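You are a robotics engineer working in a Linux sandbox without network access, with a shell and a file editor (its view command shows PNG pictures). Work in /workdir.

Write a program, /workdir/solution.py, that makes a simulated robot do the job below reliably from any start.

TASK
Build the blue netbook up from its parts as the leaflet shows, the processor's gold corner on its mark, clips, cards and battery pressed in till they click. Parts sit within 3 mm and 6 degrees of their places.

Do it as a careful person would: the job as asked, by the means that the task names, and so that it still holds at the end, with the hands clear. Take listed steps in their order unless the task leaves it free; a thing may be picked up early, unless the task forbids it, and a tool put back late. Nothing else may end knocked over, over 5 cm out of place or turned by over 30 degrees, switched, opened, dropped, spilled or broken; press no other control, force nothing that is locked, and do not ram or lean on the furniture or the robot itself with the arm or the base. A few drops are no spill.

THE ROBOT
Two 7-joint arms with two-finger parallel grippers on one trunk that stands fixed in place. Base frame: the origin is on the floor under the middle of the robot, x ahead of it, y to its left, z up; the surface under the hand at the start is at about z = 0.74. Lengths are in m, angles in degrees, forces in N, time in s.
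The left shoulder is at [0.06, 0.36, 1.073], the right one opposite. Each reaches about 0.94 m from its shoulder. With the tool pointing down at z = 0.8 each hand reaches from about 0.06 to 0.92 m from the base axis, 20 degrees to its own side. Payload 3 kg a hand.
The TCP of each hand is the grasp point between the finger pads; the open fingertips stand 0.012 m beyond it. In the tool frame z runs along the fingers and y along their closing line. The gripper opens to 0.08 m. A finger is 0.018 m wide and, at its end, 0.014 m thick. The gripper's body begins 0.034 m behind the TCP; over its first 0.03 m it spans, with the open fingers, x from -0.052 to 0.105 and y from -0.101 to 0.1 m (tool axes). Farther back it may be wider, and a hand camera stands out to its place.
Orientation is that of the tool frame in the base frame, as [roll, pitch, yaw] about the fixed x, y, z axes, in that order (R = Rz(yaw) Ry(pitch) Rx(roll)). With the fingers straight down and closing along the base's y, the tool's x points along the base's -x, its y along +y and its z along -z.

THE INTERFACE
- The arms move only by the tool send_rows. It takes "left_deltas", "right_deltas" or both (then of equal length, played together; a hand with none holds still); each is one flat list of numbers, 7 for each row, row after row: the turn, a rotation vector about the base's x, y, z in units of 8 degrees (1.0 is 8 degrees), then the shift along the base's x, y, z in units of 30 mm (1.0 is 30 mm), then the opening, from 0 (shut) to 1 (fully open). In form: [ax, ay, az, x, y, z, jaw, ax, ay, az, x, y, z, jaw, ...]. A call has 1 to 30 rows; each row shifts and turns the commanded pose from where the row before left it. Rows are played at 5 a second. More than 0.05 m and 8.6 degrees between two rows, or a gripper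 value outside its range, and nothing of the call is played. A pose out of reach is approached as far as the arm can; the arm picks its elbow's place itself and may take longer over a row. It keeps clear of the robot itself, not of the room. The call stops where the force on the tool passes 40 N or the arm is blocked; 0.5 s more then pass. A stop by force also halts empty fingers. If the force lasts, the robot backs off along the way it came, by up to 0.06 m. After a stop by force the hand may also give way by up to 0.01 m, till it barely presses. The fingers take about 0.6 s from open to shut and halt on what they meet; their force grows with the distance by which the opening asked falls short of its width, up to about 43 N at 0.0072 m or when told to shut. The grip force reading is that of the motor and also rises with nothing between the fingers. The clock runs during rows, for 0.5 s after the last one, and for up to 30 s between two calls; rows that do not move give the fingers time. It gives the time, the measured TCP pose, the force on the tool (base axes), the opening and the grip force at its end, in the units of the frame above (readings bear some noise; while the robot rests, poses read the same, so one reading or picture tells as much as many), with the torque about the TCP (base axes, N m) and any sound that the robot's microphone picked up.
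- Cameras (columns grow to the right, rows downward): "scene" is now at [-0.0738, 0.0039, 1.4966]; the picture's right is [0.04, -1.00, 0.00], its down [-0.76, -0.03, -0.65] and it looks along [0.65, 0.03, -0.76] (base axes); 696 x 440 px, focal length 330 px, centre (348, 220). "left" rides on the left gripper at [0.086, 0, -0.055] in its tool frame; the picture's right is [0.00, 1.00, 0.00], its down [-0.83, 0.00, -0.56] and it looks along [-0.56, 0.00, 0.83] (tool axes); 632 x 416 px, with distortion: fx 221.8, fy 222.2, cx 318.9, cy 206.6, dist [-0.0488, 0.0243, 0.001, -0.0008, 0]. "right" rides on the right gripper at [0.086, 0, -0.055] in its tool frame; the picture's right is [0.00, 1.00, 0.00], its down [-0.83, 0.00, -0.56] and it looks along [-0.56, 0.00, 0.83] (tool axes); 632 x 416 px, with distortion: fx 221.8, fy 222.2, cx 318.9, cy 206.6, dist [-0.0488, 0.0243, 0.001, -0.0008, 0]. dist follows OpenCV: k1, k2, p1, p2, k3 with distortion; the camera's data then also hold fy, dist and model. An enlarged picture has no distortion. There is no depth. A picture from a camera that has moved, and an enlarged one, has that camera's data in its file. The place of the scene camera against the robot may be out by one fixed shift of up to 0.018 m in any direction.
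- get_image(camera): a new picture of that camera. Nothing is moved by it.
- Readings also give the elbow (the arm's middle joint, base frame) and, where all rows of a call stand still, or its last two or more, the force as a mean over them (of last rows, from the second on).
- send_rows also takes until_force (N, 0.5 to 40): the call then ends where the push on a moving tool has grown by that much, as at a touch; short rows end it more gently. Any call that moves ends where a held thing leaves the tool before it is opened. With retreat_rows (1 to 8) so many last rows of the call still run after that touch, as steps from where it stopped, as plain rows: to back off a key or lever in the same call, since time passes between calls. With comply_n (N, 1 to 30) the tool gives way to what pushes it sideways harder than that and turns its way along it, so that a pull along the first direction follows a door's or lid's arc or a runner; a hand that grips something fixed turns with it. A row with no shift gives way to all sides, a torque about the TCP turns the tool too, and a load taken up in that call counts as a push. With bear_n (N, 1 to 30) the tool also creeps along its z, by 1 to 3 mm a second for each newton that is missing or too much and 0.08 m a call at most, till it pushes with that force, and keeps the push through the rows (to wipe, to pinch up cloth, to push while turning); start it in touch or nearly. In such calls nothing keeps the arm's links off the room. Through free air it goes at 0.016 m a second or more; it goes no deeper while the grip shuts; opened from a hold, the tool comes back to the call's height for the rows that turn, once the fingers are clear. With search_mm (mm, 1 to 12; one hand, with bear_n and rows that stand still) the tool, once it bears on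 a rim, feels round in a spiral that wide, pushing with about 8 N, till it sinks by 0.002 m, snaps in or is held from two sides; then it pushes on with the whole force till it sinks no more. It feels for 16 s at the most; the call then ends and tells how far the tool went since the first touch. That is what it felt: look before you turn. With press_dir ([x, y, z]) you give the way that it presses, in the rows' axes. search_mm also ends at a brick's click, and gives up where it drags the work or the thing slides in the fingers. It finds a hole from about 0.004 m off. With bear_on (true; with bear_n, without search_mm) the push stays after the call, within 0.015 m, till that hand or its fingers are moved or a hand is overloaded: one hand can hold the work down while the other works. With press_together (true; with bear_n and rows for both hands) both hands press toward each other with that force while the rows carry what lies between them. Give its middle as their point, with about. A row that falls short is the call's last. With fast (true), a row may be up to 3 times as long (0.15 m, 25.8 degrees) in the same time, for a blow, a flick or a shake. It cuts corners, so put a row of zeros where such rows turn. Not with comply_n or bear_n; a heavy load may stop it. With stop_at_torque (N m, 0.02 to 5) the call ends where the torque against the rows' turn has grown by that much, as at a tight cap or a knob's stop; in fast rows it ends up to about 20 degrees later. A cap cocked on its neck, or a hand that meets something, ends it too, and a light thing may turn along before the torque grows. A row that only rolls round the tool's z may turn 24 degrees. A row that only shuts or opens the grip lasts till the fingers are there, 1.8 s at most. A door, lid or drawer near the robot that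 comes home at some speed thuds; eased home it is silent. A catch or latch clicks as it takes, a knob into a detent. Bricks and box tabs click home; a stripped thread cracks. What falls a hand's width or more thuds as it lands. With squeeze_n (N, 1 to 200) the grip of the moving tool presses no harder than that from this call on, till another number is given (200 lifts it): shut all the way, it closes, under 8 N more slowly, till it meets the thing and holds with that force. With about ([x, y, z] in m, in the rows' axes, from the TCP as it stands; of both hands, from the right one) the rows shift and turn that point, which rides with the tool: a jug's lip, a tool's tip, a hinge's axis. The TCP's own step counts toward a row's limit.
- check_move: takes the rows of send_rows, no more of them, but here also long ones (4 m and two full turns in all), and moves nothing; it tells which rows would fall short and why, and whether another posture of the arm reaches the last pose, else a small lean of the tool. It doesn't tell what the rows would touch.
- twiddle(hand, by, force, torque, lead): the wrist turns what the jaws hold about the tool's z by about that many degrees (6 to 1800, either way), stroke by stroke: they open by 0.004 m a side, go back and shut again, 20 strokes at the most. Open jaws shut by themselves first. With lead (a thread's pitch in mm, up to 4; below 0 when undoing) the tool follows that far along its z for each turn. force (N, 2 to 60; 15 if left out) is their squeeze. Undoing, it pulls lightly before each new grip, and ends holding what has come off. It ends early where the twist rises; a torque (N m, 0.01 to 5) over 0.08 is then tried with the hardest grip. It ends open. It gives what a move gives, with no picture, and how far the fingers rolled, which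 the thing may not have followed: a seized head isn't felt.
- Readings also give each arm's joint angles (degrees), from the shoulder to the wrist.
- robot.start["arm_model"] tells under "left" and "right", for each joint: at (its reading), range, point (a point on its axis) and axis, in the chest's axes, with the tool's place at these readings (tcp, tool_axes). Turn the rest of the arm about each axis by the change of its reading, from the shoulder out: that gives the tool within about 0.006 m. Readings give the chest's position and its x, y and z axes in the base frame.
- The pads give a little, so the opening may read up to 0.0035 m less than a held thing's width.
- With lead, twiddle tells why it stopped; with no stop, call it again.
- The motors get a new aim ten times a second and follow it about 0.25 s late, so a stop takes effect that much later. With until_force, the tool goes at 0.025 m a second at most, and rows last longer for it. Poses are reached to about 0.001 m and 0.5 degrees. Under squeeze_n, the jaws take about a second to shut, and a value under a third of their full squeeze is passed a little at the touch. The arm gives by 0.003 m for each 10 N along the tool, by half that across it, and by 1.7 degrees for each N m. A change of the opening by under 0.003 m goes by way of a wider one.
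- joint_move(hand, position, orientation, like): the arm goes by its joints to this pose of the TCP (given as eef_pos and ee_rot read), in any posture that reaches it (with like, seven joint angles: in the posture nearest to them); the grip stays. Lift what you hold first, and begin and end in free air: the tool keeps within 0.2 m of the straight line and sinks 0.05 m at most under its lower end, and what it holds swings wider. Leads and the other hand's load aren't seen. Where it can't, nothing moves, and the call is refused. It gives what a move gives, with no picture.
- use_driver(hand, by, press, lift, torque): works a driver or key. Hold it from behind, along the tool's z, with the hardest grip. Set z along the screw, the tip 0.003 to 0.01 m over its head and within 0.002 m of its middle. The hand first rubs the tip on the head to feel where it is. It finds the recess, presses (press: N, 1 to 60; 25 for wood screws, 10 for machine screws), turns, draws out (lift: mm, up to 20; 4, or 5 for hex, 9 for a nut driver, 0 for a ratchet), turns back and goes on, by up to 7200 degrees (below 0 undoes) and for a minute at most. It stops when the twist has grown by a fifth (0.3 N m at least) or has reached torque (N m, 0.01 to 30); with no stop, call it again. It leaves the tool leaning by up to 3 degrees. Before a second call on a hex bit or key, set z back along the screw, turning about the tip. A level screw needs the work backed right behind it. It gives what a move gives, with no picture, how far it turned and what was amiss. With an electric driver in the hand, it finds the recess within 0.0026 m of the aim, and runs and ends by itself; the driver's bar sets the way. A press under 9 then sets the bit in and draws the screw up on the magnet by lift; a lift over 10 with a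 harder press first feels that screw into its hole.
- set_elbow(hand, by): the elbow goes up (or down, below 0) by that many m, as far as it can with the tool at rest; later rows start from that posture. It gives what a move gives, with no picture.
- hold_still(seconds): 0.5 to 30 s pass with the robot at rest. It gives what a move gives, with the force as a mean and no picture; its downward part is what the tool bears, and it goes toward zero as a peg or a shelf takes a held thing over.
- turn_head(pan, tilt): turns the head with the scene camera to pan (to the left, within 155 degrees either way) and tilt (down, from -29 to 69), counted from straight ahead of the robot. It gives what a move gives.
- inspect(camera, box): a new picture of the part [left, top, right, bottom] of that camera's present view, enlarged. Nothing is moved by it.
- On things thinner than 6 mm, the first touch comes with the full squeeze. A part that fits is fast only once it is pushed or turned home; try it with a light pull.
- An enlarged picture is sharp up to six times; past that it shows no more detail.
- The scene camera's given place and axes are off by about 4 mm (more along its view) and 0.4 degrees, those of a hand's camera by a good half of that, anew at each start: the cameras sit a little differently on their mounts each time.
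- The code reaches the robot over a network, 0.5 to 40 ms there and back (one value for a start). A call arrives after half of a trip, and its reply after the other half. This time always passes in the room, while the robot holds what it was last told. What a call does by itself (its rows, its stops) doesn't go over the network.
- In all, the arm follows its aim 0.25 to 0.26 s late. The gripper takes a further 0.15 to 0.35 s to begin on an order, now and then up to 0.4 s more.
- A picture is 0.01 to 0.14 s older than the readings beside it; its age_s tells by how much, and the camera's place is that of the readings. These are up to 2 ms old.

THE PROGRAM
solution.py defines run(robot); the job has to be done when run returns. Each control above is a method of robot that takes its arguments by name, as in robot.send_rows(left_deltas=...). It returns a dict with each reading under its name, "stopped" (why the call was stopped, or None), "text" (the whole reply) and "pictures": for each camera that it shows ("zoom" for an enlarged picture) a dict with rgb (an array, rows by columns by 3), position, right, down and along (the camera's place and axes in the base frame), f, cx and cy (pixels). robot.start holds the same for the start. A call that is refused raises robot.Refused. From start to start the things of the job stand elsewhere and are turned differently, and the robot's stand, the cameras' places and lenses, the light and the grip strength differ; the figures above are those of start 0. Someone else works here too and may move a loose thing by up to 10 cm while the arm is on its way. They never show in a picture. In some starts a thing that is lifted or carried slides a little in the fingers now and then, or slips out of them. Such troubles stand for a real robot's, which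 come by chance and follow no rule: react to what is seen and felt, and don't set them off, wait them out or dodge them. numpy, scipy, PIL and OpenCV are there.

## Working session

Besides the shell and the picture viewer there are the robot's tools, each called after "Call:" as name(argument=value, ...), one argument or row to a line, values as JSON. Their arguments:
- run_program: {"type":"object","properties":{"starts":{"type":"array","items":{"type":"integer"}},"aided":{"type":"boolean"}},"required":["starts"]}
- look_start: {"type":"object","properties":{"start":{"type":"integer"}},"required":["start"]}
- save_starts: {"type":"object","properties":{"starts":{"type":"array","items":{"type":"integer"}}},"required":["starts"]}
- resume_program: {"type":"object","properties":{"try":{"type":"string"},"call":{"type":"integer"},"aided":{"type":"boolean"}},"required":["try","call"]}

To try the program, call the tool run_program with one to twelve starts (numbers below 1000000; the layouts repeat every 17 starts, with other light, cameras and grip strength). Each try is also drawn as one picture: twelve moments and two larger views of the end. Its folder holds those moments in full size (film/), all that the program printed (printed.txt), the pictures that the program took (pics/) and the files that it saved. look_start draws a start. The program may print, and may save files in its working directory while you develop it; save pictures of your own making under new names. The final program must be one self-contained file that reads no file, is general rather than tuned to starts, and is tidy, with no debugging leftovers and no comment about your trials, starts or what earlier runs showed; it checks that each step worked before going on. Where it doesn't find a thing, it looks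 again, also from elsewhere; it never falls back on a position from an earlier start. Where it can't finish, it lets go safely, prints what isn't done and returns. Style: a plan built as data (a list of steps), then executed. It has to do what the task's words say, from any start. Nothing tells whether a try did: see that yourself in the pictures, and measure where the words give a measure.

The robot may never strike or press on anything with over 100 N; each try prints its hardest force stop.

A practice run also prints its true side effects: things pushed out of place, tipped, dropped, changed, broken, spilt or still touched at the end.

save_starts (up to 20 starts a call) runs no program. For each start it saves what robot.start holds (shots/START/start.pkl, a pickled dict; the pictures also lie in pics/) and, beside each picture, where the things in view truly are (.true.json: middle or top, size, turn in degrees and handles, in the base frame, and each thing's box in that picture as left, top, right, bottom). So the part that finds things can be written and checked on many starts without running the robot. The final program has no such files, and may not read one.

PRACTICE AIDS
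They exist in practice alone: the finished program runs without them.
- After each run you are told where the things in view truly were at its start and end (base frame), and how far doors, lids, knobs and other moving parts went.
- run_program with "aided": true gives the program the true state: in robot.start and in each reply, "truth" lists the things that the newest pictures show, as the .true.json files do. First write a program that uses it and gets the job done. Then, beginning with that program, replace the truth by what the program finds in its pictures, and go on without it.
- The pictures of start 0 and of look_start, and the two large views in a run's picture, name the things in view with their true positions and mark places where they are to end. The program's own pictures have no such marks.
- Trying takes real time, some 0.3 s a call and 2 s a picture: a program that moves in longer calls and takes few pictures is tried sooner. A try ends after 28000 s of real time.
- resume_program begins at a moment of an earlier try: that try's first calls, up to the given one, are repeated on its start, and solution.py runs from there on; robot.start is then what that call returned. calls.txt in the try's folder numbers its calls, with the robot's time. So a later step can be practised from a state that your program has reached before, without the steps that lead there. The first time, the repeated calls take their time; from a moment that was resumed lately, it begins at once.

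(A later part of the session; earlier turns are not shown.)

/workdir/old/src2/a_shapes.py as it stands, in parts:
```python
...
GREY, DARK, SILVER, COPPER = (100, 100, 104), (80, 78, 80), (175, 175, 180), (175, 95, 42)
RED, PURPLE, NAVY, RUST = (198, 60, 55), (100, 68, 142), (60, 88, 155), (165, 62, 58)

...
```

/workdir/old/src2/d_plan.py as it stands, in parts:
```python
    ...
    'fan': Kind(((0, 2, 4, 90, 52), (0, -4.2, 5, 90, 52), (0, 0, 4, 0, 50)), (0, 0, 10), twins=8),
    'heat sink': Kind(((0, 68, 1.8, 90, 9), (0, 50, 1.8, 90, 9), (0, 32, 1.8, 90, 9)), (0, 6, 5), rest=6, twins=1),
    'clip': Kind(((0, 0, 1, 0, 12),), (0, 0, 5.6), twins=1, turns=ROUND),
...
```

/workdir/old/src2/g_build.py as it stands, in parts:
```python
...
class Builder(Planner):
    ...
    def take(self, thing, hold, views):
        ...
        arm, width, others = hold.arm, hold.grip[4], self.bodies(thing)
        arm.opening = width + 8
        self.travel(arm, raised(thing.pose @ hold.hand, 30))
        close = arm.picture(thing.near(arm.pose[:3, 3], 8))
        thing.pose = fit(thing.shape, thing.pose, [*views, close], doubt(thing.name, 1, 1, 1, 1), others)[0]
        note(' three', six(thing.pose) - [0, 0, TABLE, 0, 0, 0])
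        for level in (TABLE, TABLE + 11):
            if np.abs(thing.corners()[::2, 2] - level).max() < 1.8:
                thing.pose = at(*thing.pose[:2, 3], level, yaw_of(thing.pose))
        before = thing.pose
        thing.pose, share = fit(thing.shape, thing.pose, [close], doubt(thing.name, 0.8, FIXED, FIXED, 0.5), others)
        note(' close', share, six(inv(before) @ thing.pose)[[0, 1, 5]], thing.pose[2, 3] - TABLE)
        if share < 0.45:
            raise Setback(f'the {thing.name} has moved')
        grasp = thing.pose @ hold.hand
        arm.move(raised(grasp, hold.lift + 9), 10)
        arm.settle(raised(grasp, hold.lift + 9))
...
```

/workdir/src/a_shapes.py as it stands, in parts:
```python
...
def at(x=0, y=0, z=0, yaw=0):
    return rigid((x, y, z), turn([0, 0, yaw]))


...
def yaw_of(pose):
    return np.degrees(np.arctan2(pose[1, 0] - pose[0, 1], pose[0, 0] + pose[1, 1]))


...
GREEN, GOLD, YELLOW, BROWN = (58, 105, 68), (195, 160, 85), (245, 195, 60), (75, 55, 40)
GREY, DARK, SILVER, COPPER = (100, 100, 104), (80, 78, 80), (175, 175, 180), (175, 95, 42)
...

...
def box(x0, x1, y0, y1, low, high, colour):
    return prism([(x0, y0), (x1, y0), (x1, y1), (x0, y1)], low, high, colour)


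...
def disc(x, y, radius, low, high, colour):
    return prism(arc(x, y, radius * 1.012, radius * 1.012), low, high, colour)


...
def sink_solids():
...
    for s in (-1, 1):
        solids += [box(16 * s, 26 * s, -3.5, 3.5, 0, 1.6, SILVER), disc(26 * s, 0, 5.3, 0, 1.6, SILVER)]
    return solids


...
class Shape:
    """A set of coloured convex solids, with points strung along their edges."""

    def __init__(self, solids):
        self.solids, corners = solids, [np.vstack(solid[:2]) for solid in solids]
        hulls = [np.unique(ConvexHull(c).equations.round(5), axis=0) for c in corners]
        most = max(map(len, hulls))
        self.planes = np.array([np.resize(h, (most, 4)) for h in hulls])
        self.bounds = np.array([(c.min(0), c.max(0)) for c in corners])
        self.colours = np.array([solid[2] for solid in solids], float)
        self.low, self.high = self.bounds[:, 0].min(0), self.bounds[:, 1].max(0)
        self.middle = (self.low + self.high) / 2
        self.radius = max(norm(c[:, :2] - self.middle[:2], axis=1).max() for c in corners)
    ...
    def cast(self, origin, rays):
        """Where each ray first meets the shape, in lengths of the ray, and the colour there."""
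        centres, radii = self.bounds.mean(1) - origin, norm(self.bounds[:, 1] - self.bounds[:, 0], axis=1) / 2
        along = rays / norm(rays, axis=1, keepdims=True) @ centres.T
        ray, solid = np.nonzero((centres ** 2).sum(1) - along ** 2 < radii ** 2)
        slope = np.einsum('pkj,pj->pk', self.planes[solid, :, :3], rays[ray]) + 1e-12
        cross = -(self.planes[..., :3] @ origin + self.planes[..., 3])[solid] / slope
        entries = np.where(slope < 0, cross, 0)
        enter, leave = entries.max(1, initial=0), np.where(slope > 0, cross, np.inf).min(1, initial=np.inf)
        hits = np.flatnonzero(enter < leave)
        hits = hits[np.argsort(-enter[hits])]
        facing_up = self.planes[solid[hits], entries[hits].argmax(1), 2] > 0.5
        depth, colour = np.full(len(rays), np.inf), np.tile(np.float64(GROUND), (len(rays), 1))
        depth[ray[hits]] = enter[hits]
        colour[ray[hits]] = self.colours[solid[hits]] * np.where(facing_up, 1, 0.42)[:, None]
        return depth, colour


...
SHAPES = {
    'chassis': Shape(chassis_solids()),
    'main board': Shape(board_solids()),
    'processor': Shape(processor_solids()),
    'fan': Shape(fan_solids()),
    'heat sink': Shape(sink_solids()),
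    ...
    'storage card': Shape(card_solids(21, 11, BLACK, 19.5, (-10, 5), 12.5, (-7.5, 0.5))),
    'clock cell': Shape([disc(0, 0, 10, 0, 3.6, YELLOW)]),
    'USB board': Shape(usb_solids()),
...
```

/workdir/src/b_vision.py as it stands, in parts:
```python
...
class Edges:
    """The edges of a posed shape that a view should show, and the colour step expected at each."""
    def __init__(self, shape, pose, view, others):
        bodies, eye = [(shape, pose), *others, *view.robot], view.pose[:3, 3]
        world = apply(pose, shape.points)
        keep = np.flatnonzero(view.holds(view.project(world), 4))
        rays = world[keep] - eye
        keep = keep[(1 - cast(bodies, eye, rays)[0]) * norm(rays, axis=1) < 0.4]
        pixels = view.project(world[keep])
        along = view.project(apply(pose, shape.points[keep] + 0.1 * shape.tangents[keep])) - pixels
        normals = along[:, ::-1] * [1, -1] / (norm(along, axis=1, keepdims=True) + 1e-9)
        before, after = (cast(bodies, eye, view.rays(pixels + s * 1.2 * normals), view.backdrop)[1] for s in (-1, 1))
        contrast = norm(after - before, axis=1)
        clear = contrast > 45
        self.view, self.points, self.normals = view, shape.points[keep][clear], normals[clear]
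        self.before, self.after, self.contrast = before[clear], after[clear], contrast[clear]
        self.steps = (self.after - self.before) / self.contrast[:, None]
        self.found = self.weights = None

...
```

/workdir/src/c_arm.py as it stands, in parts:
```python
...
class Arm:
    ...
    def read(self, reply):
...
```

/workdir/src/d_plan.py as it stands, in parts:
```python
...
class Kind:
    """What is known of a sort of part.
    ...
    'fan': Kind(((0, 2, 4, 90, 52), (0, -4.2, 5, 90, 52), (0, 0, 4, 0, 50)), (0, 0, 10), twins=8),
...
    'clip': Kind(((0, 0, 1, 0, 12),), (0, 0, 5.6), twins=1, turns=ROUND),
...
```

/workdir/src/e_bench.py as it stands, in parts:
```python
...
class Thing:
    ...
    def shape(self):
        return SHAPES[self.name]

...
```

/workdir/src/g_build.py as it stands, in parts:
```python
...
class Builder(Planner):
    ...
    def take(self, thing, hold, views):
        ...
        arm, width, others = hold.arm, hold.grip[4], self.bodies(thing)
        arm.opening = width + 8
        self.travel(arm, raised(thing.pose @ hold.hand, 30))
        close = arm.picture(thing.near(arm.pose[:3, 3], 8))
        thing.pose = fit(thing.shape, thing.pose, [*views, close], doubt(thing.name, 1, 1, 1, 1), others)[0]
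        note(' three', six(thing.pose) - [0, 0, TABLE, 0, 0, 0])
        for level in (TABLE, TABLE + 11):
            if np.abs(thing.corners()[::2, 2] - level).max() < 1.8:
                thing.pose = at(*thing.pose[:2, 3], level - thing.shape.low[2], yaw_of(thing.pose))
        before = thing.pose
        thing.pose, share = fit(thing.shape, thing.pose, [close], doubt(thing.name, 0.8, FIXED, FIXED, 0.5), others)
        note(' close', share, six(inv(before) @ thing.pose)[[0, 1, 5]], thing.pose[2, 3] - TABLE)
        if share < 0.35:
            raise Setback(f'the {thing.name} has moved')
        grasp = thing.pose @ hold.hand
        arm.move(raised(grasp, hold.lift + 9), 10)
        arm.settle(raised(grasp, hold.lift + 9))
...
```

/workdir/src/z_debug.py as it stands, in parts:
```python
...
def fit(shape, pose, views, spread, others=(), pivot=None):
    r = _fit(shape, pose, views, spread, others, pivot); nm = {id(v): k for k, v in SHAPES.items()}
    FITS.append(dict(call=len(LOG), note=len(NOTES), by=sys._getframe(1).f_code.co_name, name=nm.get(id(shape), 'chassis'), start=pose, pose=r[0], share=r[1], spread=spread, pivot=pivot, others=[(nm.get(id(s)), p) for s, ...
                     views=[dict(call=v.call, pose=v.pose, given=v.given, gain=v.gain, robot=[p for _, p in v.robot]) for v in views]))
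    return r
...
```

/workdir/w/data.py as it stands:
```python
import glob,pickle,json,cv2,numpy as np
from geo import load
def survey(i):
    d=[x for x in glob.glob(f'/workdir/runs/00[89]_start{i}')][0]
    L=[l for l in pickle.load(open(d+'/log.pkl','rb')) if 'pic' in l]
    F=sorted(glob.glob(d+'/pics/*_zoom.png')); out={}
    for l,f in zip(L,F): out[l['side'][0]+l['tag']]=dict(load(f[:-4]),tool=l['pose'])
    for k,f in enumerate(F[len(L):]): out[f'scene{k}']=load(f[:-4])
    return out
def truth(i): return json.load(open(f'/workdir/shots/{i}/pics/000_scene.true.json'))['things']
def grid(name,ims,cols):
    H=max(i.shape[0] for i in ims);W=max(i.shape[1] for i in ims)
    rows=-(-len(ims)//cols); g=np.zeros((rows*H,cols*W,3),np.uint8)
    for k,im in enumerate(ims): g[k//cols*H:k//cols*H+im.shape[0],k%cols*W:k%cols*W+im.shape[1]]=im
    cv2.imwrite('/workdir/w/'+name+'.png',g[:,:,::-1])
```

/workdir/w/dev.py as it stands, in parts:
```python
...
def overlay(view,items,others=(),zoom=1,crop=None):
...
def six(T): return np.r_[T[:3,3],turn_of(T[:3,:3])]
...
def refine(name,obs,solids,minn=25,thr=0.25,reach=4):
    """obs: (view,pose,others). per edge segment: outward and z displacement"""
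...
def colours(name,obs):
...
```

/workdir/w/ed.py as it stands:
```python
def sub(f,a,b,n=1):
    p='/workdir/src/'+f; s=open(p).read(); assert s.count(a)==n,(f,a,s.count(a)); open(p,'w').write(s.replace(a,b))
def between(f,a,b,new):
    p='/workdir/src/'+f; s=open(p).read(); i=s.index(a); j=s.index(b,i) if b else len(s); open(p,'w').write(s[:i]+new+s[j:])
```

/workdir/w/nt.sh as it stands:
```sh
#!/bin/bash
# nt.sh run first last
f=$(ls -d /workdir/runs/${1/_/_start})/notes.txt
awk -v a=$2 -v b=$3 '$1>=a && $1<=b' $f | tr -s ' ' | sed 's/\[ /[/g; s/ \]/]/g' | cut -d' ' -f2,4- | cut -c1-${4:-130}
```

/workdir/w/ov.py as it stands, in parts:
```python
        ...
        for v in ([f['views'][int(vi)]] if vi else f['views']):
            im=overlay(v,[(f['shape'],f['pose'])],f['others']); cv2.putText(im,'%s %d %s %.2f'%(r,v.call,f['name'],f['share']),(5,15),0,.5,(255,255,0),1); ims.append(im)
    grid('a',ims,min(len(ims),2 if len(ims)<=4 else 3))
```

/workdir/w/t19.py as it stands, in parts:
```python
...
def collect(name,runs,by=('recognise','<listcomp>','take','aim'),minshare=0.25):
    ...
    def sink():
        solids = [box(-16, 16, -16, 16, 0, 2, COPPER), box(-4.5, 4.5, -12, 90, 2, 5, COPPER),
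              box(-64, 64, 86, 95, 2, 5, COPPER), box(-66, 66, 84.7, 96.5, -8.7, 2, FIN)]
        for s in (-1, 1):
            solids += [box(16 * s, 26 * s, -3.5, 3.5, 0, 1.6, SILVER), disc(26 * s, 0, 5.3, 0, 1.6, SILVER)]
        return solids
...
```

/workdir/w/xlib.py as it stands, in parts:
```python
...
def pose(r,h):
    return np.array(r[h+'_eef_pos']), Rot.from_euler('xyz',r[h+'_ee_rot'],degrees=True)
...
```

```bash
cd /workdir/w && export OMP_NUM_THREADS=1 && python3 - <<'E'
from ed import *
import re
s=open('/workdir/src/a_shapes.py').read()
if 'RUST, FINS' not in s and 'FINS' not in s:
    sub('a_shapes.py','''    solids = [box(-16, 16, -16, 16, 0, 2, COPPER), box(-4.5, 4.5, -12, 90, 2, 5, COPPER),
              box(-66, 66, 84.7, 96.5, -8.7, 5, COPPER)]''','''    solids = [box(-16.1, 16.1, -16.1, 16.1, 0, 2, COPPER), box(-5.1, 5.1, -12, 90, 3.2, 3.6, COPPER),
              box(-65.3, 65.3, 85.6, 95.4, 3.2, 3.6, COPPER), box(-65.2, 65.2, 84.7, 96.3, -10.4, 2.6, FINS)]''')
    sub('a_shapes.py',"RED, PURPLE, NAVY, RUST = (198, 60, 55), (100, 68, 142), (60, 88, 155), (165, 62, 58)","RED, PURPLE, NAVY, RUST, FINS = (198, 60, 55), (100, 68, 142), (60, 88, 155), (165, 62, 58), (130, 62, 28)")
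    sub('d_plan.py',"((0, 68, 1.8, 90, 9), (0, 50, 1.8, 90, 9), (0, 32, 1.8, 90, 9)), (0, 6, 5)","((0, 68, 1, 90, 9), (0, 50, 1, 90, 9), (0, 32, 1, 90, 9)), (0, 6, 4.2)")
    sub('g_build.py',"at(*thing.pose[:2, 3], level, yaw_of(thing.pose))","at(*thing.pose[:2, 3], level - thing.shape.low[2], yaw_of(thing.pose))")
E
grep -n "FINS\|heat sink" ../src/*.py | cut -c1-200; for r in ../runs/016_*; do awk '/STEP heat/,/STEP clip/' $r/notes.txt | grep -E " grip| touch| press|lower" | tr -s ' ' | cut -c1-120; done
cat > t22.py <<'E'
from t19 import *
name=sys.argv[1]
fs=[f for f in collect(name,R) if f['call']>100]
obs=[(v,f['pose'],f['others']) for f in fs if len(f['views'])>1 for v in f['views'][-2:]]
refine(name,obs,SHAPES[name].solids)
low=sorted([f for f in fs if f['by']!='aim'],key=lambda f:f['share']); ims=[]; seen=set()
for f in low:
    if (f['run'],len(f['views'])) in seen: continue
    seen.add((f['run'],len(f['views'])))
    im=overlay(f['views'][-1],[(SHAPES[name],f['pose'])],f['others'],zoom=2,crop=50); im=cv2.resize(im,(560,int(560*im.shape[0]/im.shape[1])))[:480]; im=np.pad(im,((0,480-len(im)),(0,0),(0,0)))
    cv2.putText(im,'%s %d %s %.2f'%(f['run'],f['call'],f['by'],f['share']),(5,15),0,.5,(255,255,0),1); ims.append(im)
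    if len(ims)==6: break
grid(sys.argv[2],ims,3)
E
python3 t22.py 'clock cell' a; python3 t22.py 'USB board' b
```

```text
../src/a_shapes.py:76:RED, PURPLE, NAVY, RUST, FINS = (198, 60, 55), (100, 68, 142), (60, 88, 155), (165, 62, 58), (130, 62, 28)
../src/a_shapes.py:169:              box(-65.3, 65.3, 85.6, 95.4, 3.2, 3.6, COPPER), box(-65.2, 65.2, 84.7, 96.3, -10.4, 2.6, FINS)]
../src/a_shapes.py:259:    'heat sink': Shape(sink_solids()),
../src/d_plan.py:26:    'heat sink': Kind(((0, 68, 1, 90, 9), (0, 50, 1, 90, 9), (0, 32, 1, 90, 9)), (0, 6, 4.2), rest=6, twins=1),
../src/d_plan.py:53:    Step('heat sink', 'main board', (0, 0, 7.1), 6.1),
../src/e_bench.py:63:    if name in ('main board', 'heat sink'):
 265 447 grip False 0.30 [ 0.44 -0.36 -0.91 0.02 -0.04 -0.23] [ 0.3 -0.3 0. ]
 280 466 lower 0 [ 0.11 -0.02 -0.03 -0.16 0.15 0.19] [0.4 0. 0.4] 0
 286 475 grip True 0.10 [ 0.2 -0.08 2.33 0.15 -0.19 -0.11] [0.1 0.2 2.8]
 301 494 lower 0 [ 0.18 0.4 0.02 -0.04 -0.03 -0.04] [ 0.3 -0.5 0.3] 0
 292 446 grip False -0.20 [-0.46 0.15 -0.56 -0.3 0.14 0.09] [0. 0.3 0.4]
 318 491 grip False 0.30 [ 0.81 -0.28 -0.01 -0.05 0.11 -0.04] [-0.8 0. -1. ]
 330 506 lower 0 [ 0.21 0.24 1.91 -0.11 -0.25 0.22] [-0.5 -0.8 -1.2] 0
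 331 508 lower 0 [ 0.78 0.44 -1.66 -0.11 -0.45 0.22] [ 0.3 -1.4 0.4] 0
 275 446 grip False 0.20 [-0.57 -0.27 -0.08 0.15 -0. -0.37] [ 0. -0.3 1.1]
 288 463 lower 0 [ 0.47 0.43 0.46 -0.27 0.08 0.19] [-0.1 -0.5 -0.1] 0
 236 351 grip False 0.20 [-0.28 0.38 -0.08 0.19 -0.14 -0.19] [ 0.3 0.7 -0.1]
 249 367 lower 0 [ 0.54 0.25 0.57 0.09 0.16 -0.1 ] [-0.3 -0.1 -0.1] 0
 290 478 grip False 0.30 [-0.2 -0.32 -0.32 -0.18 -0.07 0.23] [ 0.3 -1.3 0.3]
 302 494 lower 0 [ 0.79 -0.67 0.13 0.12 -0.05 0.1 ] [ 0.3 0.4 -0.2] 0
 0 b +X at [9. 0. 0.] n=416 ok=0.59 out -0.02 up 0.00 rms 0.08
 0 b -X at [-9.  0.  0.] n=967 ok=0.60 out -0.11 up -0.09 rms 0.08
 0 b +X at [23.  0.  0.] n=476 ok=0.67 out 0.21 up 0.66 rms 0.05
 0 b +Y at [ 0. 13.  0.] n=1230 ok=0.43 out -0.01 up 0.04 rms 0.04
 0 b -X at [-23.   0.   0.] n=714 ok=0.42 out -0.04 up -0.62 rms 0.12
 0 b -Y at [  0. -13.   0.] n=2544 ok=0.44 out -0.04 up 0.13 rms 0.13
 1 t -Y at [  9.5 -11.    3.3] n=447 ok=0.92 out 0.12 up -0.32 rms 0.14
 1 b -X at [ 7.  -4.5  1.6] n=680 ok=0.75 out -0.02 up -0.74 rms 0.17
 2 b +X at [ 4.1 -6.4  1.6] n=240 ok=0.40 out -0.11 up -1.27 rms 0.22
 2 b +Y at [-3.5 -0.7  1.6] n=168 ok=0.88 out 0.03 up -4.83 rms 0.10
 2 b -X at [-11.1  -6.4   1.6] n=345 ok=0.57 out -0.00 up 0.86 rms 0.22
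 2 b -Y at [ -3.5 -12.2   1.6] n=900 ok=0.38 out 0.08 up 0.22 rms 0.49
 5 b +X at [4.1 6.4 1.6] n=240 ok=0.50 out -0.13 up -1.30 rms 0.10
 5 b +Y at [-3.5 12.2  1.6] n=420 ok=0.42 out 0.04 up 0.54 rms 0.05
 5 b -X at [-11.1   6.4   1.6] n=345 ok=0.61 out 0.07 up 0.93 rms 0.32
 5 b -Y at [-3.5  0.7  1.6] n=148 ok=0.83 out -0.30 up -2.16 rms 0.30
```

View /workdir/w/a.png

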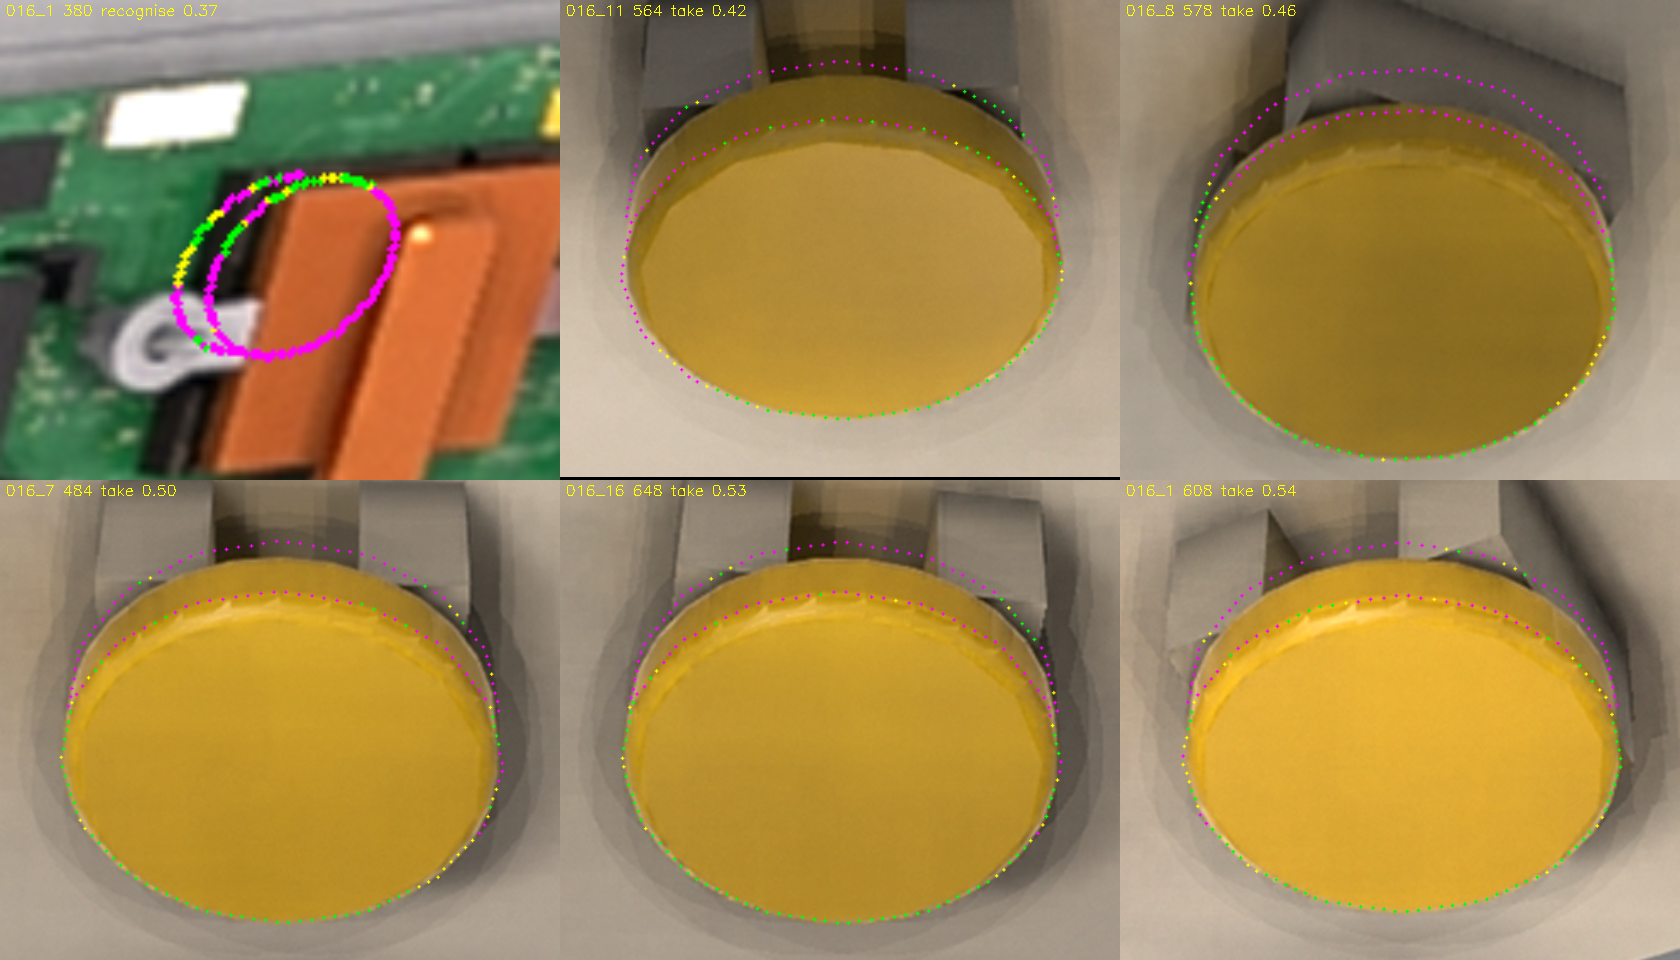

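View /workdir/w/b.png

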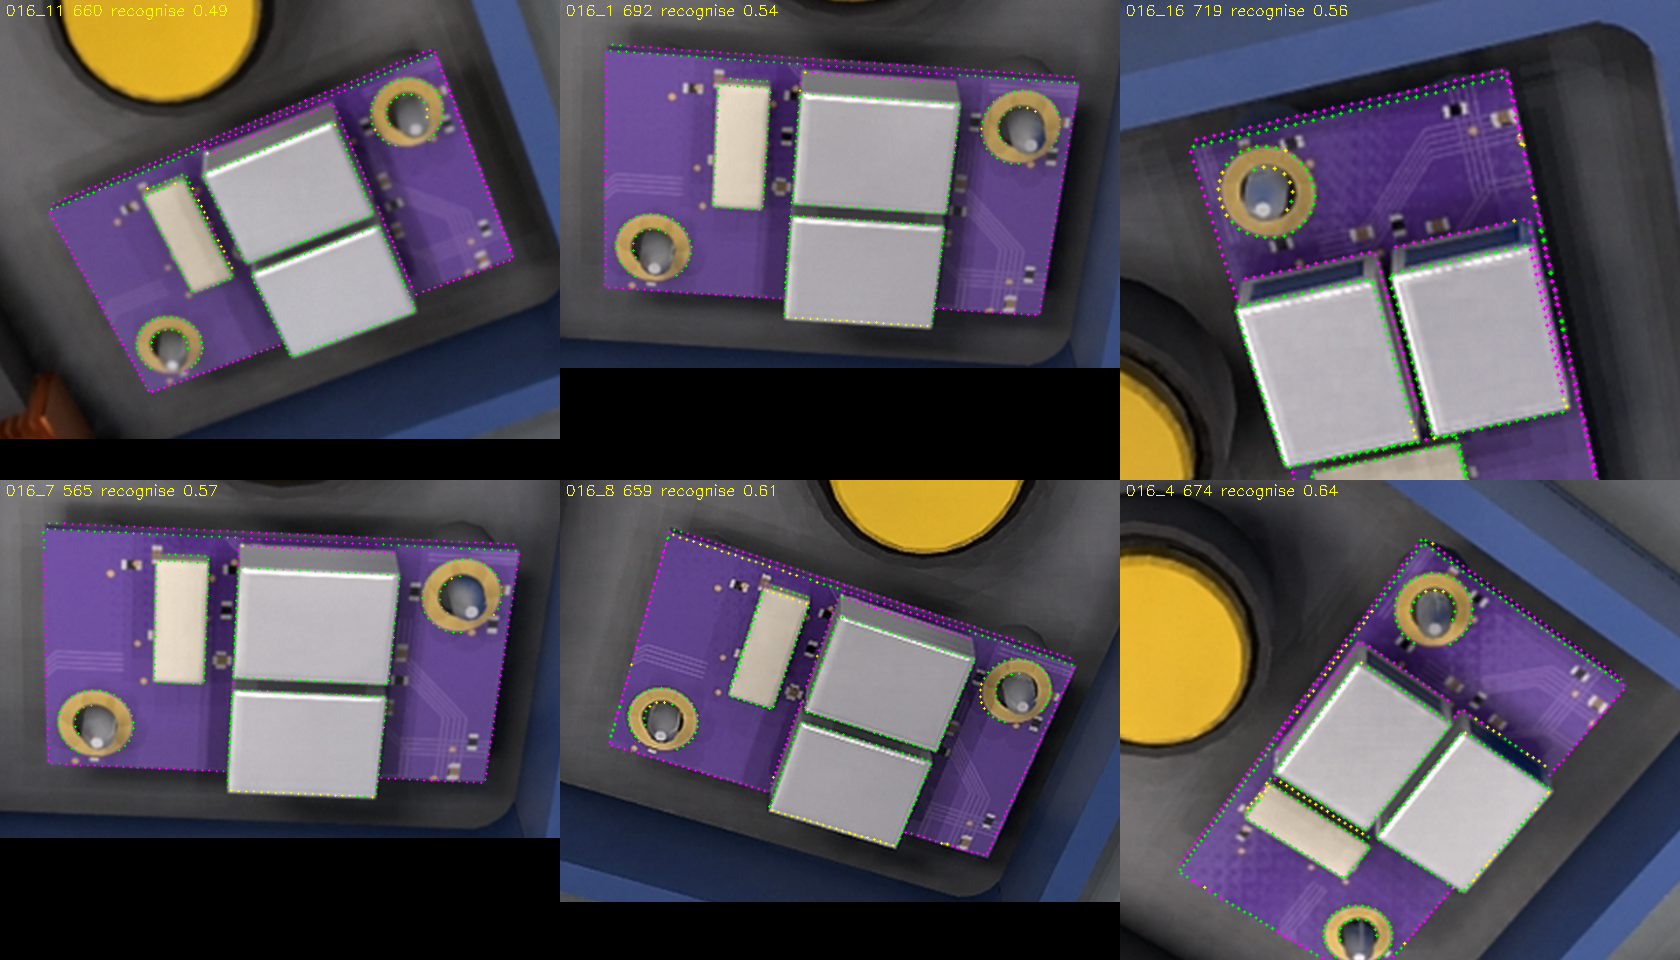

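```bash
cd /workdir/w && export OMP_NUM_THREADS=1 && cat > t23.py <<'E'
from t19 import *
import dev, multiprocessing as mp
W=[1.0]
_init=Edges.__init__
def init(self,*a):
    _init(self,*a)
    step=self.after-self.before; light=step.mean(1,keepdims=True); hue=step-light
    w=np.interp(norm(hue,axis=1,keepdims=True),(15,45),(1,W[0]))
    d=hue+w*light; self.steps=d/norm(d,axis=1,keepdims=True); self.contrast=(step*self.steps).sum(1)
Edges.__init__=init
def job(name):
    fs=[f for f in collect(name,R,by=('recognise','<listcomp>','take','aim','follow'),minshare=0.42) if f['call']>85]
    if name in('chassis','main board'): fs=fs[::12]
    elif len(fs)>50: fs=fs[::2]
    out=[]
    for w in (1,.5,.25):
        W[0]=w; rows=[]
        for f in fs:
            p,s=fit(SHAPES[name],f['start'],f['views'],f['spread'],f['others'],f['pivot']); m=at(*SHAPES[name].middle)
            rows.append((s,*six(inv(f['pose']@m)@p@m)))
        r=np.array(rows); out.append('%-9s w=%.2f n=%d share %s med %.2f  dxy med %.2f max %.2f dz max %.2f'%(name[:9],w,len(r),np.sort(r[:,0])[:4],np.median(r[:,0]),np.median(norm(r[:,1:3],axis=1)),norm(r[:,1:3],axis=1).max(),np.abs(r[:,3]).max()))
    return '\n'.join(out)
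if __name__=='__main__':
    with mp.Pool(2,maxtasksperchild=1) as pool:
        for o in pool.imap(job,['USB board','clock cell','heat sink','memory module','wireless card','clip','processor','chassis','main board']): print(o,flush=True)
E
timeout 570 python3 t23.py 2>&1 | tail -40
```

```text
USB board w=1.00 n=43 share [0.45 0.47 0.47 0.49] med 0.72  dxy med 0.00 max 0.00 dz max 0.00
USB board w=0.50 n=43 share [0.45 0.47 0.49 0.51] med 0.74  dxy med 0.01 max 0.08 dz max 0.06
USB board w=0.25 n=43 share [0.46 0.52 0.54 0.55] med 0.75  dxy med 0.01 max 0.06 dz max 0.09
clock cel w=1.00 n=37 share [0.45 0.46 0.47 0.49] med 0.64  dxy med 0.00 max 0.00 dz max 0.00
clock cel w=0.50 n=37 share [0.45 0.46 0.47 0.5 ] med 0.68  dxy med 0.01 max 0.39 dz max 0.19
clock cel w=0.25 n=37 share [0.47 0.5  0.51 0.53] med 0.67  dxy med 0.03 max 0.70 dz max 1.20
heat sink w=1.00 n=44 share [0.44299009 0.53794197 0.58684012 0.58938943] med 0.71  dxy med 0.31 max 2.43 dz max 2.25
heat sink w=0.50 n=44 share [0.54175563 0.59284446 0.61402921 0.66934025] med 0.77  dxy med 0.24 max 2.51 dz max 2.25
heat sink w=0.25 n=44 share [0.55813291 0.60245707 0.64567336 0.68421626] med 0.82  dxy med 0.24 max 2.59 dz max 1.69
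memory mo w=1.00 n=40 share [0.66271434 0.69853148 0.7203344  0.73025537] med 0.83  dxy med 0.00 max 0.00 dz max 0.00
memory mo w=0.50 n=40 share [0.6923546  0.71050912 0.75280852 0.75714681] med 0.85  dxy med 0.01 max 0.07 dz max 0.15
memory mo w=0.25 n=40 share [0.72874852 0.7396342  0.75153679 0.75978262] med 0.86  dxy med 0.02 max 0.09 dz max 0.20
wireless  w=1.00 n=36 share [0.6130072  0.6806091  0.68727327 0.68911101] med 0.77  dxy med 0.00 max 0.00 dz max 0.00
wireless  w=0.50 n=36 share [0.62732375 0.6863911  0.69295626 0.6952844 ] med 0.76  dxy med 0.01 max 0.87 dz max 0.27
wireless  w=0.25 n=36 share [0.6474282  0.68185085 0.68504689 0.69692908] med 0.77  dxy med 0.02 max 0.33 dz max 0.28
clip      w=1.00 n=31 share [0.48641529 0.54845883 0.59285735 0.60508129] med 0.76  dxy med 0.00 max 0.04 dz max 0.13
clip      w=0.50 n=31 share [0.48086862 0.55664643 0.60164773 0.62189035] med 0.81  dxy med 0.01 max 0.15 dz max 0.34
clip      w=0.25 n=31 share [0.49685929 0.55548583 0.56710805 0.5883952 ] med 0.84  dxy med 0.02 max 0.15 dz max 0.37
processor w=1.00 n=40 share [0.71059231 0.71189711 0.71966576 0.73975987] med 0.84  dxy med 0.00 max 0.00 dz max 0.00
processor w=0.50 n=40 share [0.70795899 0.7156436  0.72195292 0.73436222] med 0.83  dxy med 0.00 max 0.60 dz max 0.49
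processor w=0.25 n=40 share [0.7073537  0.71951143 0.73051577 0.73770347] med 0.83  dxy med 0.01 max 0.43 dz max 0.14
chassis   w=1.00 n=25 share [0.64232309 0.64352913 0.65653042 0.67293986] med 0.85  dxy med 0.00 max 0.04 dz max 0.00
chassis   w=0.50 n=25 share [0.66338209 0.68285827 0.69469839 0.70070718] med 0.88  dxy med 0.01 max 0.29 dz max 0.00
chassis   w=0.25 n=25 share [0.68470496 0.70945645 0.73437126 0.76344307] med 0.90  dxy med 0.02 max 0.53 dz max 0.00
main boar w=1.00 n=11 share [0.58352936 0.67549001 0.69281083 0.70973985] med 0.76  dxy med 0.00 max 0.01 dz max 0.00
main boar w=0.50 n=11 share [0.59660998 0.7009193  0.70338268 0.72649935] med 0.78  dxy med 0.01 max 0.04 dz max 0.00
main boar w=0.25 n=11 share [0.60783191 0.71037543 0.71232686 0.73123035] med 0.78  dxy med 0.01 max 0.08 dz max 0.00
```

```bash
cd /workdir/w && export OMP_NUM_THREADS=1 && python3 - <<'E'
from ed import *
sub('b_vision.py','''        contrast = norm(after - before, axis=1)
        clear = contrast > 45
        self.view, self.points, self.normals = view, shape.points[keep][clear], normals[clear]
        self.before, self.after, self.contrast = before[clear], after[clear], contrast[clear]
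        self.steps = (self.after - self.before) / self.contrast[:, None]
''','''        clear = norm(after - before, axis=1) > 45
        self.view, self.points, self.normals = view, shape.points[keep][clear], normals[clear]
        self.before, self.after = before[clear], after[clear]
        step = self.after - self.before
        light = step.mean(1, keepdims=True)
        # Shadows change the lightness, so it counts for less where the hue changes too.
        telling = step - light * np.interp(norm(step - light, axis=1, keepdims=True), (15, 45), (0, 0.75))
        self.steps = telling / norm(telling, axis=1, keepdims=True)
        self.contrast = (step * self.steps).sum(1)
''')
sub('a_shapes.py',"        colour[ray[hits]] = self.colours[solid[hits]] * np.where(facing_up, 1, 0.42)[:, None]","        colour[ray[hits]] = self.colours[solid[hits]] * np.where(facing_up, 1, self.shade)[:, None]")
sub('a_shapes.py','''    """A set of coloured convex solids, with points strung along their edges."""

    def __init__(self, solids):
        self.solids, corners = solids, [np.vstack(solid[:2]) for solid in solids]''','''    """A set of coloured convex solids, with points strung along their edges. shade: how bright their sides are."""

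    def __init__(self, solids, shade=0.42):
        self.solids, self.shade, corners = solids, shade, [np.vstack(solid[:2]) for solid in solids]''')
sub('a_shapes.py',"Shape([disc(0, 0, 10, 0, 3.6, YELLOW)])","Shape([disc(0, 0, 9.9, 0, 3.2, YELLOW)], shade=0.9)")
E
cat > t24.py <<'E'
from t19 import *
for name in sys.argv[1:]:
    fs=[f for f in collect(name,R,minshare=0.42) if f['call']>85]; rows={}; obs=[]
    for f in fs:
        p,s=fit(SHAPES[name],f['start'],f['views'],f['spread'],f['others'],f['pivot']); m=at(*SHAPES[name].middle)
        rows.setdefault((f['by'],len(f['views'])),[]).append((s,f['share'],*six(inv(f['pose']@m)@p@m)[:3],p[2,3]-740))
        if len(f['views'])>1 and f['by']!='aim': obs+=[(v,p,f['others']) for v in f['views']]
    for k,r in rows.items():
        r=np.array(r); r=r[np.argsort(r[:,0])]; print(name,k); print(r.T[[0,1,5]].round(2)); print(' dxy',norm(r[:,2:4],axis=1).round(1))
    refine(name,obs,SHAPES[name].solids,thr=0.15) if name=='clock cell' else 0
E
python3 t24.py 'clock cell' 'USB board'
```

```text
clock cell ('recognise', 2)
[[ 0.67  0.82  0.88  0.89  0.89  0.92  0.92  0.93  0.94  0.97  0.98  0.99]
 [ 0.58  0.81  0.83  0.97  0.6   0.67  0.64  0.98  0.66  0.72  1.    0.89]
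 [11.27 18.08 18.63 18.14 11.05 10.57 11.4  18.04 10.85 11.34 17.37 19.1 ]]
 dxy [0.3 0.3 0.2 0.2 0.1 0.  0.2 0.1 0.  0.  0.1 0.1]
clock cell ('take', 3)
[[ 0.6   0.72  0.75  0.89  0.91  0.95]
 [ 0.54  0.55  0.55  0.6   0.64  0.71]
 [10.86 11.51 11.07 10.62 11.05 11.3 ]]
 dxy [0.1 0.  0.  0.1 0.  0. ]
clock cell ('take', 1)
[[ 0.58  0.91  0.95  0.98  0.98]
 [ 0.46  0.5   0.59  0.54  0.53]
 [10.39 11.   11.   11.   11.  ]]
 dxy [0.5 0.7 0.6 0.7 0.7]
clock cell ('aim', 2)
[[ 0.55  0.8   0.81  0.83  0.83  0.86  0.87  0.9   0.9   0.9   0.94  0.94  0.96  0.99]
 [ 0.58  0.45  0.49  0.71  0.6   0.77  0.72  0.77  0.7   0.71  0.75  0.5   0.47  0.7 ]
 [27.3  44.95 43.81 23.04 44.02 21.43 26.13 23.62 25.19 24.41 25.67 43.07 45.04 25.09]]
 dxy [0.1 0.1 0.6 0.3 0.1 0.3 0.1 0.3 0.1 0.1 0.  0.1 0.1 0. ]
 0 t -Y at [ 0.  -8.9  3.2] n=497 ok=1.00 out 0.05 up -0.22 rms 0.09
 0 b +X at [8.9 0.  0. ] n=308 ok=0.82 out -0.23 up -0.40 rms 0.11
 0 b -X at [-8.9  0.   0. ] n=448 ok=0.94 out -0.19 up -0.28 rms 0.10
 0 b -Y at [ 0.  -8.9  0. ] n=637 ok=0.86 out -0.18 up -0.32 rms 0.12
USB board ('recognise', 2)
[[ 0.6   0.63  0.64  0.64  0.65  0.7   0.71  0.73  0.74  0.78  0.81  0.81  0.82  0.86  0.88  0.92]
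 [ 0.49  0.57  0.53  0.54  0.56  0.66  0.68  0.61  0.7   0.64  0.73  0.76  0.77  0.8   0.85  0.89]
 [17.1  16.96 16.54 16.49 17.67 10.49 11.43 15.93 10.89 16.52 10.33 11.01 11.05 11.12 -0.09  0.35]]
 dxy [0.  0.  0.  0.  0.  0.  0.  0.  0.  0.  0.1 0.  0.  0.  0.  0. ]
USB board ('take', 3)
[[ 0.72  0.76  0.77  0.78  0.81  0.83  0.83  0.87]
 [ 0.68  0.73  0.72  0.76  0.76  0.79  0.79  0.8 ]
 [11.32 10.96 10.47  0.4  10.93 -0.08 10.96 11.03]]
 dxy [0. 0. 0. 0. 0. 0. 0. 0.]
USB board ('take', 1)
[[ 0.73  0.75  0.75  0.79  0.81  0.83  0.89  0.89]
 [ 0.69  0.73  0.76  0.76  0.75  0.8   0.86  0.83]
 [ 0.   11.   11.   11.   -0.   11.   11.   11.  ]]
 dxy [0. 0. 0. 0. 0. 0. 0. 0.]
USB board ('aim', 2)
[[ 0.46  0.52  0.54  0.55  0.56  0.63  0.67  0.67  0.68  0.75  0.77]
 [ 0.45  0.47  0.47  0.5   0.51  0.58  0.6   0.65  0.65  0.75  0.75]
 [27.9  41.76 27.42 42.65 26.98 41.41 27.24 28.2  26.69 42.08 41.08]]
 dxy [0. 0. 0. 0. 0. 0. 0. 0. 0. 0. 0.]
```

```bash
cd /workdir/w && python3 -c "
from ed import *
sub('d_plan.py','Kind(((0, 0, 0.8, 0, 20),), (0, 0, 3.6)','Kind(((0, 0, 0.8, 0, 20),), (0, 0, 3.2)')"; grep -n "clip" ../runs/016_start1/notes.txt | tr -s ' ' | cut -c1-140 | head -20; ./nt.sh 016_1 335 405 | grep -v seen; for r in ../runs/016_*; do echo $r; awk '/STEP memory/,/STEP wireless/' $r/notes.txt | grep -E " seat| move" | tr -s ' ' | cut -c1-120; done
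```

```text
5: 72 89 seen clip 1.92 [ 867. -337. 741. 0. -0. -0.]
6: 72 89 seen clip 1.87 [ 758. -164. 740. -0. 0. -0.]
97: 290 477 STEP clip (-26, 0, 8.7)
98: 299 496 examine clip right 0.76 [ 758.01 -164.2 -0.55 0.73 -1.52 -0. ] 1.68
108: 319 524 STEP clip (26, 0, 8.7)
109: 325 534 examine clip right 0.98 [ 866.97 -337.69 0.12 0.18 -1.34 -0. ] 1.35
112: 380 628 seen clip 1.92 [ 867. -338. 740. -0. 0. -0.]
121: 380 628 SETBACK the clip can't be got at
122: 386 666 examine clip right 0.92 [ 867.2 -337.47 -0.55 -0.58 -0.8 0. ] 0.99
380 SETBACK the clip can't be got at
386 examine clip right 0.92 [867.2 -337.47 -0.55 -0.58 -0.8 0.] 0.99
386 move right 2.53 (0, 0, 1, 0, 12) 8.00 0 0
390 three [867.09 -337.41 -0.2 -0.43 -0.83 0.]
390 close 0.86 [-0.2 -0.01 0.] 0.00
394 grip False -1.00 [-0.93 -0.4 -0.7 -0.1 -0.3 -0.] [-0.5 -0.9 0.6]
400 in hand 0.68 [0.01 0.18 0.44 -0. -0.88 -0.]
400 follow 0.88 [0.04 0.25 0.03]
404 in hand 0.66 [0.02 0.1 0.45 0.01 -1.45 -0.]
404 follow 0.89 [-0.13 -0.06 0.05]
../runs/016_start1
 415 705 move right 0.72 (0, 0, 0.3, 0, 30) 0.00 0 0.72
 448 757 seat memory module [ 1.15 -5.57 1.55 -5.93 -0.1 5.85] False
 463 784 seat memory module [-0.34 0.05 1.58 0.66 -0.12 0.23] False
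 478 817 move right 4.52 (0, 0, 0.3, 0, 30) 15.00 0 2.00
 509 859 seat memory module [0.25 0.16 1.06 1.24 0.16 0.02] False
../runs/016_start11
 378 604 move right 0.72 (0, 0, 0.3, 0, 30) 0.00 0 0.72
 412 652 seat memory module [-0.03 0.33 0.85 0.29 -0.1 0.01] False
 427 685 move left 2.24 (0, 0, 0.3, 0, 30) 8.00 0 0.52
 461 733 seat memory module [ 0.18 0.07 0.84 0.87 -0.17 -0.39] False
../runs/016_start16
 422 636 move right 0.72 (0, 0, 0.3, 0, 30) 0.00 0 0.72
 472 694 seat memory module [ 1.01 -5.54 2.19 -5.44 -0.02 5.09] False
 491 724 seat memory module [ 0.45 -2.2 2.06 -1.57 0.58 2.89] False
 504 749 move right 0.72 (0, 0, 0.3, 0, 30) 0.00 0 0.72
 534 790 seat memory module [-1.7 -5.44 1.98 -6.24 0.19 -5.53] False
../runs/016_start4
 365 570 move right 0.72 (0, 0, 0.3, 0, 30) 0.00 0 0.72
 399 618 seat memory module [ 1.09 -5.46 1.64 -5.78 0.1 2.78] False
 416 654 move right 0.72 (0, 0, 0.3, 0, 30) 0.00 0 0.72
 449 694 seat memory module [-0.58 -6.24 1.84 -5.46 -0.09 -5.53] False
 449 694 move left 13.34 (0, 0, 0.3, 0, 30) 30.00 0.67 1.10
../runs/016_start7
 324 472 move right 0.72 (0, 0, 0.3, 0, 30) 0.00 0 0.72
 355 510 seat memory module [-0.08 -0.06 1.35 1.98 0.11 0.21] False
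 367 530 move right 0.72 (0, 0, 0.3, 0, 30) 0.00 0 0.72
../runs/016_start8
 379 599 move right 0.72 (0, 0, 0.3, 0, 30) 0.00 0 0.72
 413 646 seat memory module [ 0.91 -4.38 1.46 -5.43 0.2 4.88] False
 428 672 seat memory module [ 0.06 0.03 1.15 0.57 -0.26 -0.01] False
 441 702 move left 3.18 (0, 0, 0.3, 0, 30) 8.00 0 0.52
 478 751 seat memory module [-0.07 0.54 1.13 0.15 -0.38 -0.27] False
```

```bash
cd /workdir/w && ./nt.sh 016_4 360 500 150; echo; ./nt.sh 016_11 378 412 150
```

```text
365 examine memory module right 0.93 [545.28 -98.48 11.33 -0.13 -0.41 -100.1] 0.37
365 move right 0.72 (0, 0, 0.3, 0, 30) 0.00 0 0.72
369 three [545.32 -98.52 11.28 -0.1 -0.45 -100.1]
369 close 0.78 [-0.1 0.07 -0.04] 11.00
373 grip False -1.00 [-0.04 1.08 0. 0.3 -0. 0.04] [-1.2 -0.1 -0.8]
380 in hand 0.85 [-0.01 -0.2 0.24 -0.05 0.29 0.07]
380 follow 0.87 [-0.02 -0.01 -0.02]
384 in hand 0.83 [-0.03 -0.21 0.29 -0.04 0.21 0.1]
384 follow 0.93 [-0.39 -0.05 -0.04]
385 lower 0.72 [0.03 0.02 1.77 -0.11 0.1 0.07] [-0.4 -0.1 0.7] 1
386 lower 0.72 [0.03 -0.28 1.87 -0.11 0.1 0.07] [-0.6 1.3 1.] 1
399 follow 0.79 [-0.64 5.7 -1.28]
399 examine memory module left 0.86 [587.07 169.03 17.29 -4.38 4.63 -88.49] 5.76
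399 seat memory module [1.09 -5.46 1.64 -5.78 0.1 2.78] False
404 touch [5.71 -0.12 2.04 -1.77 -5.67 2.76] [-0.6 -0.6 -0.1] 1
405 slid [-0.76 0.5 1.43 -1.71 -5.53 0.07] [-0.8 0. 3.] 1
406 press [-0.71 0.7 1.33 -1.7 -5.53 0.17] [0.8 0.8 2.8] 2
407 STEP memory module (70, 6, 4)
416 examine memory module right 0.78 [528.58 -190.96 10.68 0.46 -0.39 -100.14] 0.53
416 move right 0.72 (0, 0, 0.3, 0, 30) 0.00 0 0.72
420 three [528.66 -190.94 10.58 0.49 -0.42 -100.16]
420 close 0.82 [-0.04 0.25 0.02] 11.00
426 grip False -0.90 [0.75 1.46 -0.4 -0.1 0.2 0.24] [-0.3 -0.3 -0.4]
433 in hand 0.83 [-0.08 -0.14 -0.25 0.06 -0.28 0.39]
433 follow 0.76 [-0.15 -0.09 -0.11]
437 in hand 0.83 [-0.08 -0.13 -0.24 0.06 -0.35 0.33]
437 follow 0.71 [-0.03 0.08 0.04]
439 lower 0.72 [-0.02 0.28 1.49 -0.01 0.14 -0.24] [-0.1 -0.2 1.] 1
449 follow 0.72 [0.31 5.02 1.2]
449 examine memory module right 0.88 [589.41 30.49 17.52 -4.39 4.26 -95.68] 5.43
449 seat memory module [-0.58 -6.24 1.84 -5.46 -0.09 -5.53] False
449 move left 13.34 (0, 0, 0.3, 0, 30) 30.00 0.67 1.10
455 three [589.43 30.57 17.46 -4.51 4.23 -95.71]
455 close 0.94 [-0.12 0.01 0.] 17.46
459 grip True -1.10 [-1.02 -1.9 1.69 -0.17 -0.19 -0.1] [-0.4 0.4 0.1]
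466 in hand 0.78 [-0.1 0.36 0.83 -0.03 1.05 -0.15]
466 follow 0.86 [-0.06 -0.54 -0.07]
470 in hand 0.80 [-0.15 0.38 0.89 -0.05 0.86 -0.16]
470 follow 0.88 [-0.03 0.11 -0.]
472 lower 0 [-0.78 0.92 0.23 0.02 -0.04 0.17] [0. -0.2 -0.5] 3
474 STEP wireless card (101, 35, 20)
483 examine wireless card right 0.93 [586.07 -194.05 10.82 -0.81 -0.02 -100.2] 0.71
483 move right 0.70 (0, 0, 0.3, 0, 22) 0.00 0 0.70
487 three [586.05 -194.02 10.97 -0.7 0.02 -100.18]
487 close 0.78 [-0.11 0.02 0.02] 11.00
493 grip False -0.90 [-0.79 0.43 -0.7 -0.1 0.1 0.06] [-0.4 -0.8 0.6]
499 in hand 0.75 [0. -0.15 0.22 0.08 0.24 -0.04]
499 follow 0.84 [0.05 -0.14 -0.06]

378 examine memory module right 0.73 [522.6 -143.46 11.31 -0.54 0.35 -85.54] 0.59
378 move right 0.72 (0, 0, 0.3, 0, 30) 0.00 0 0.72
382 three [522.47 -143.49 11.26 -0.71 0.32 -85.48]
382 close 0.80 [-0.25 -0.09 0.01] 11.00
385 grip False -0.80 [0.5 -0.26 0.4 0.1 0.1 -0.13] [0.8 -0.3 0.]
392 in hand 0.87 [-0.01 0.08 -0.07 -0.01 0.21 0.14]
392 follow 0.92 [-0.13 -1.25 0.09]
396 in hand 0.86 [-0.03 0.06 -0.01 -0.01 0.05 0.14]
396 follow 0.94 [-0.32 0.02 -0.11]
398 lower 0.32 [-0.3 -0.08 1.48 -0.08 0.15 0.1] [-0.4 -0.3 1.4] 2
399 lower 0.32 [-0.41 -0.27 1.38 -0.08 0.15 0.1] [1. 0.1 2.6] 2
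412 follow 0.75 [-0.07 0.05 -0.27]
412 examine memory module left 0.72 [585.02 167.73 16.47 0.19 -0.32 -86.32] 0.34
412 seat memory module [-0.03 0.33 0.85 0.29 -0.1 0.01] False
```

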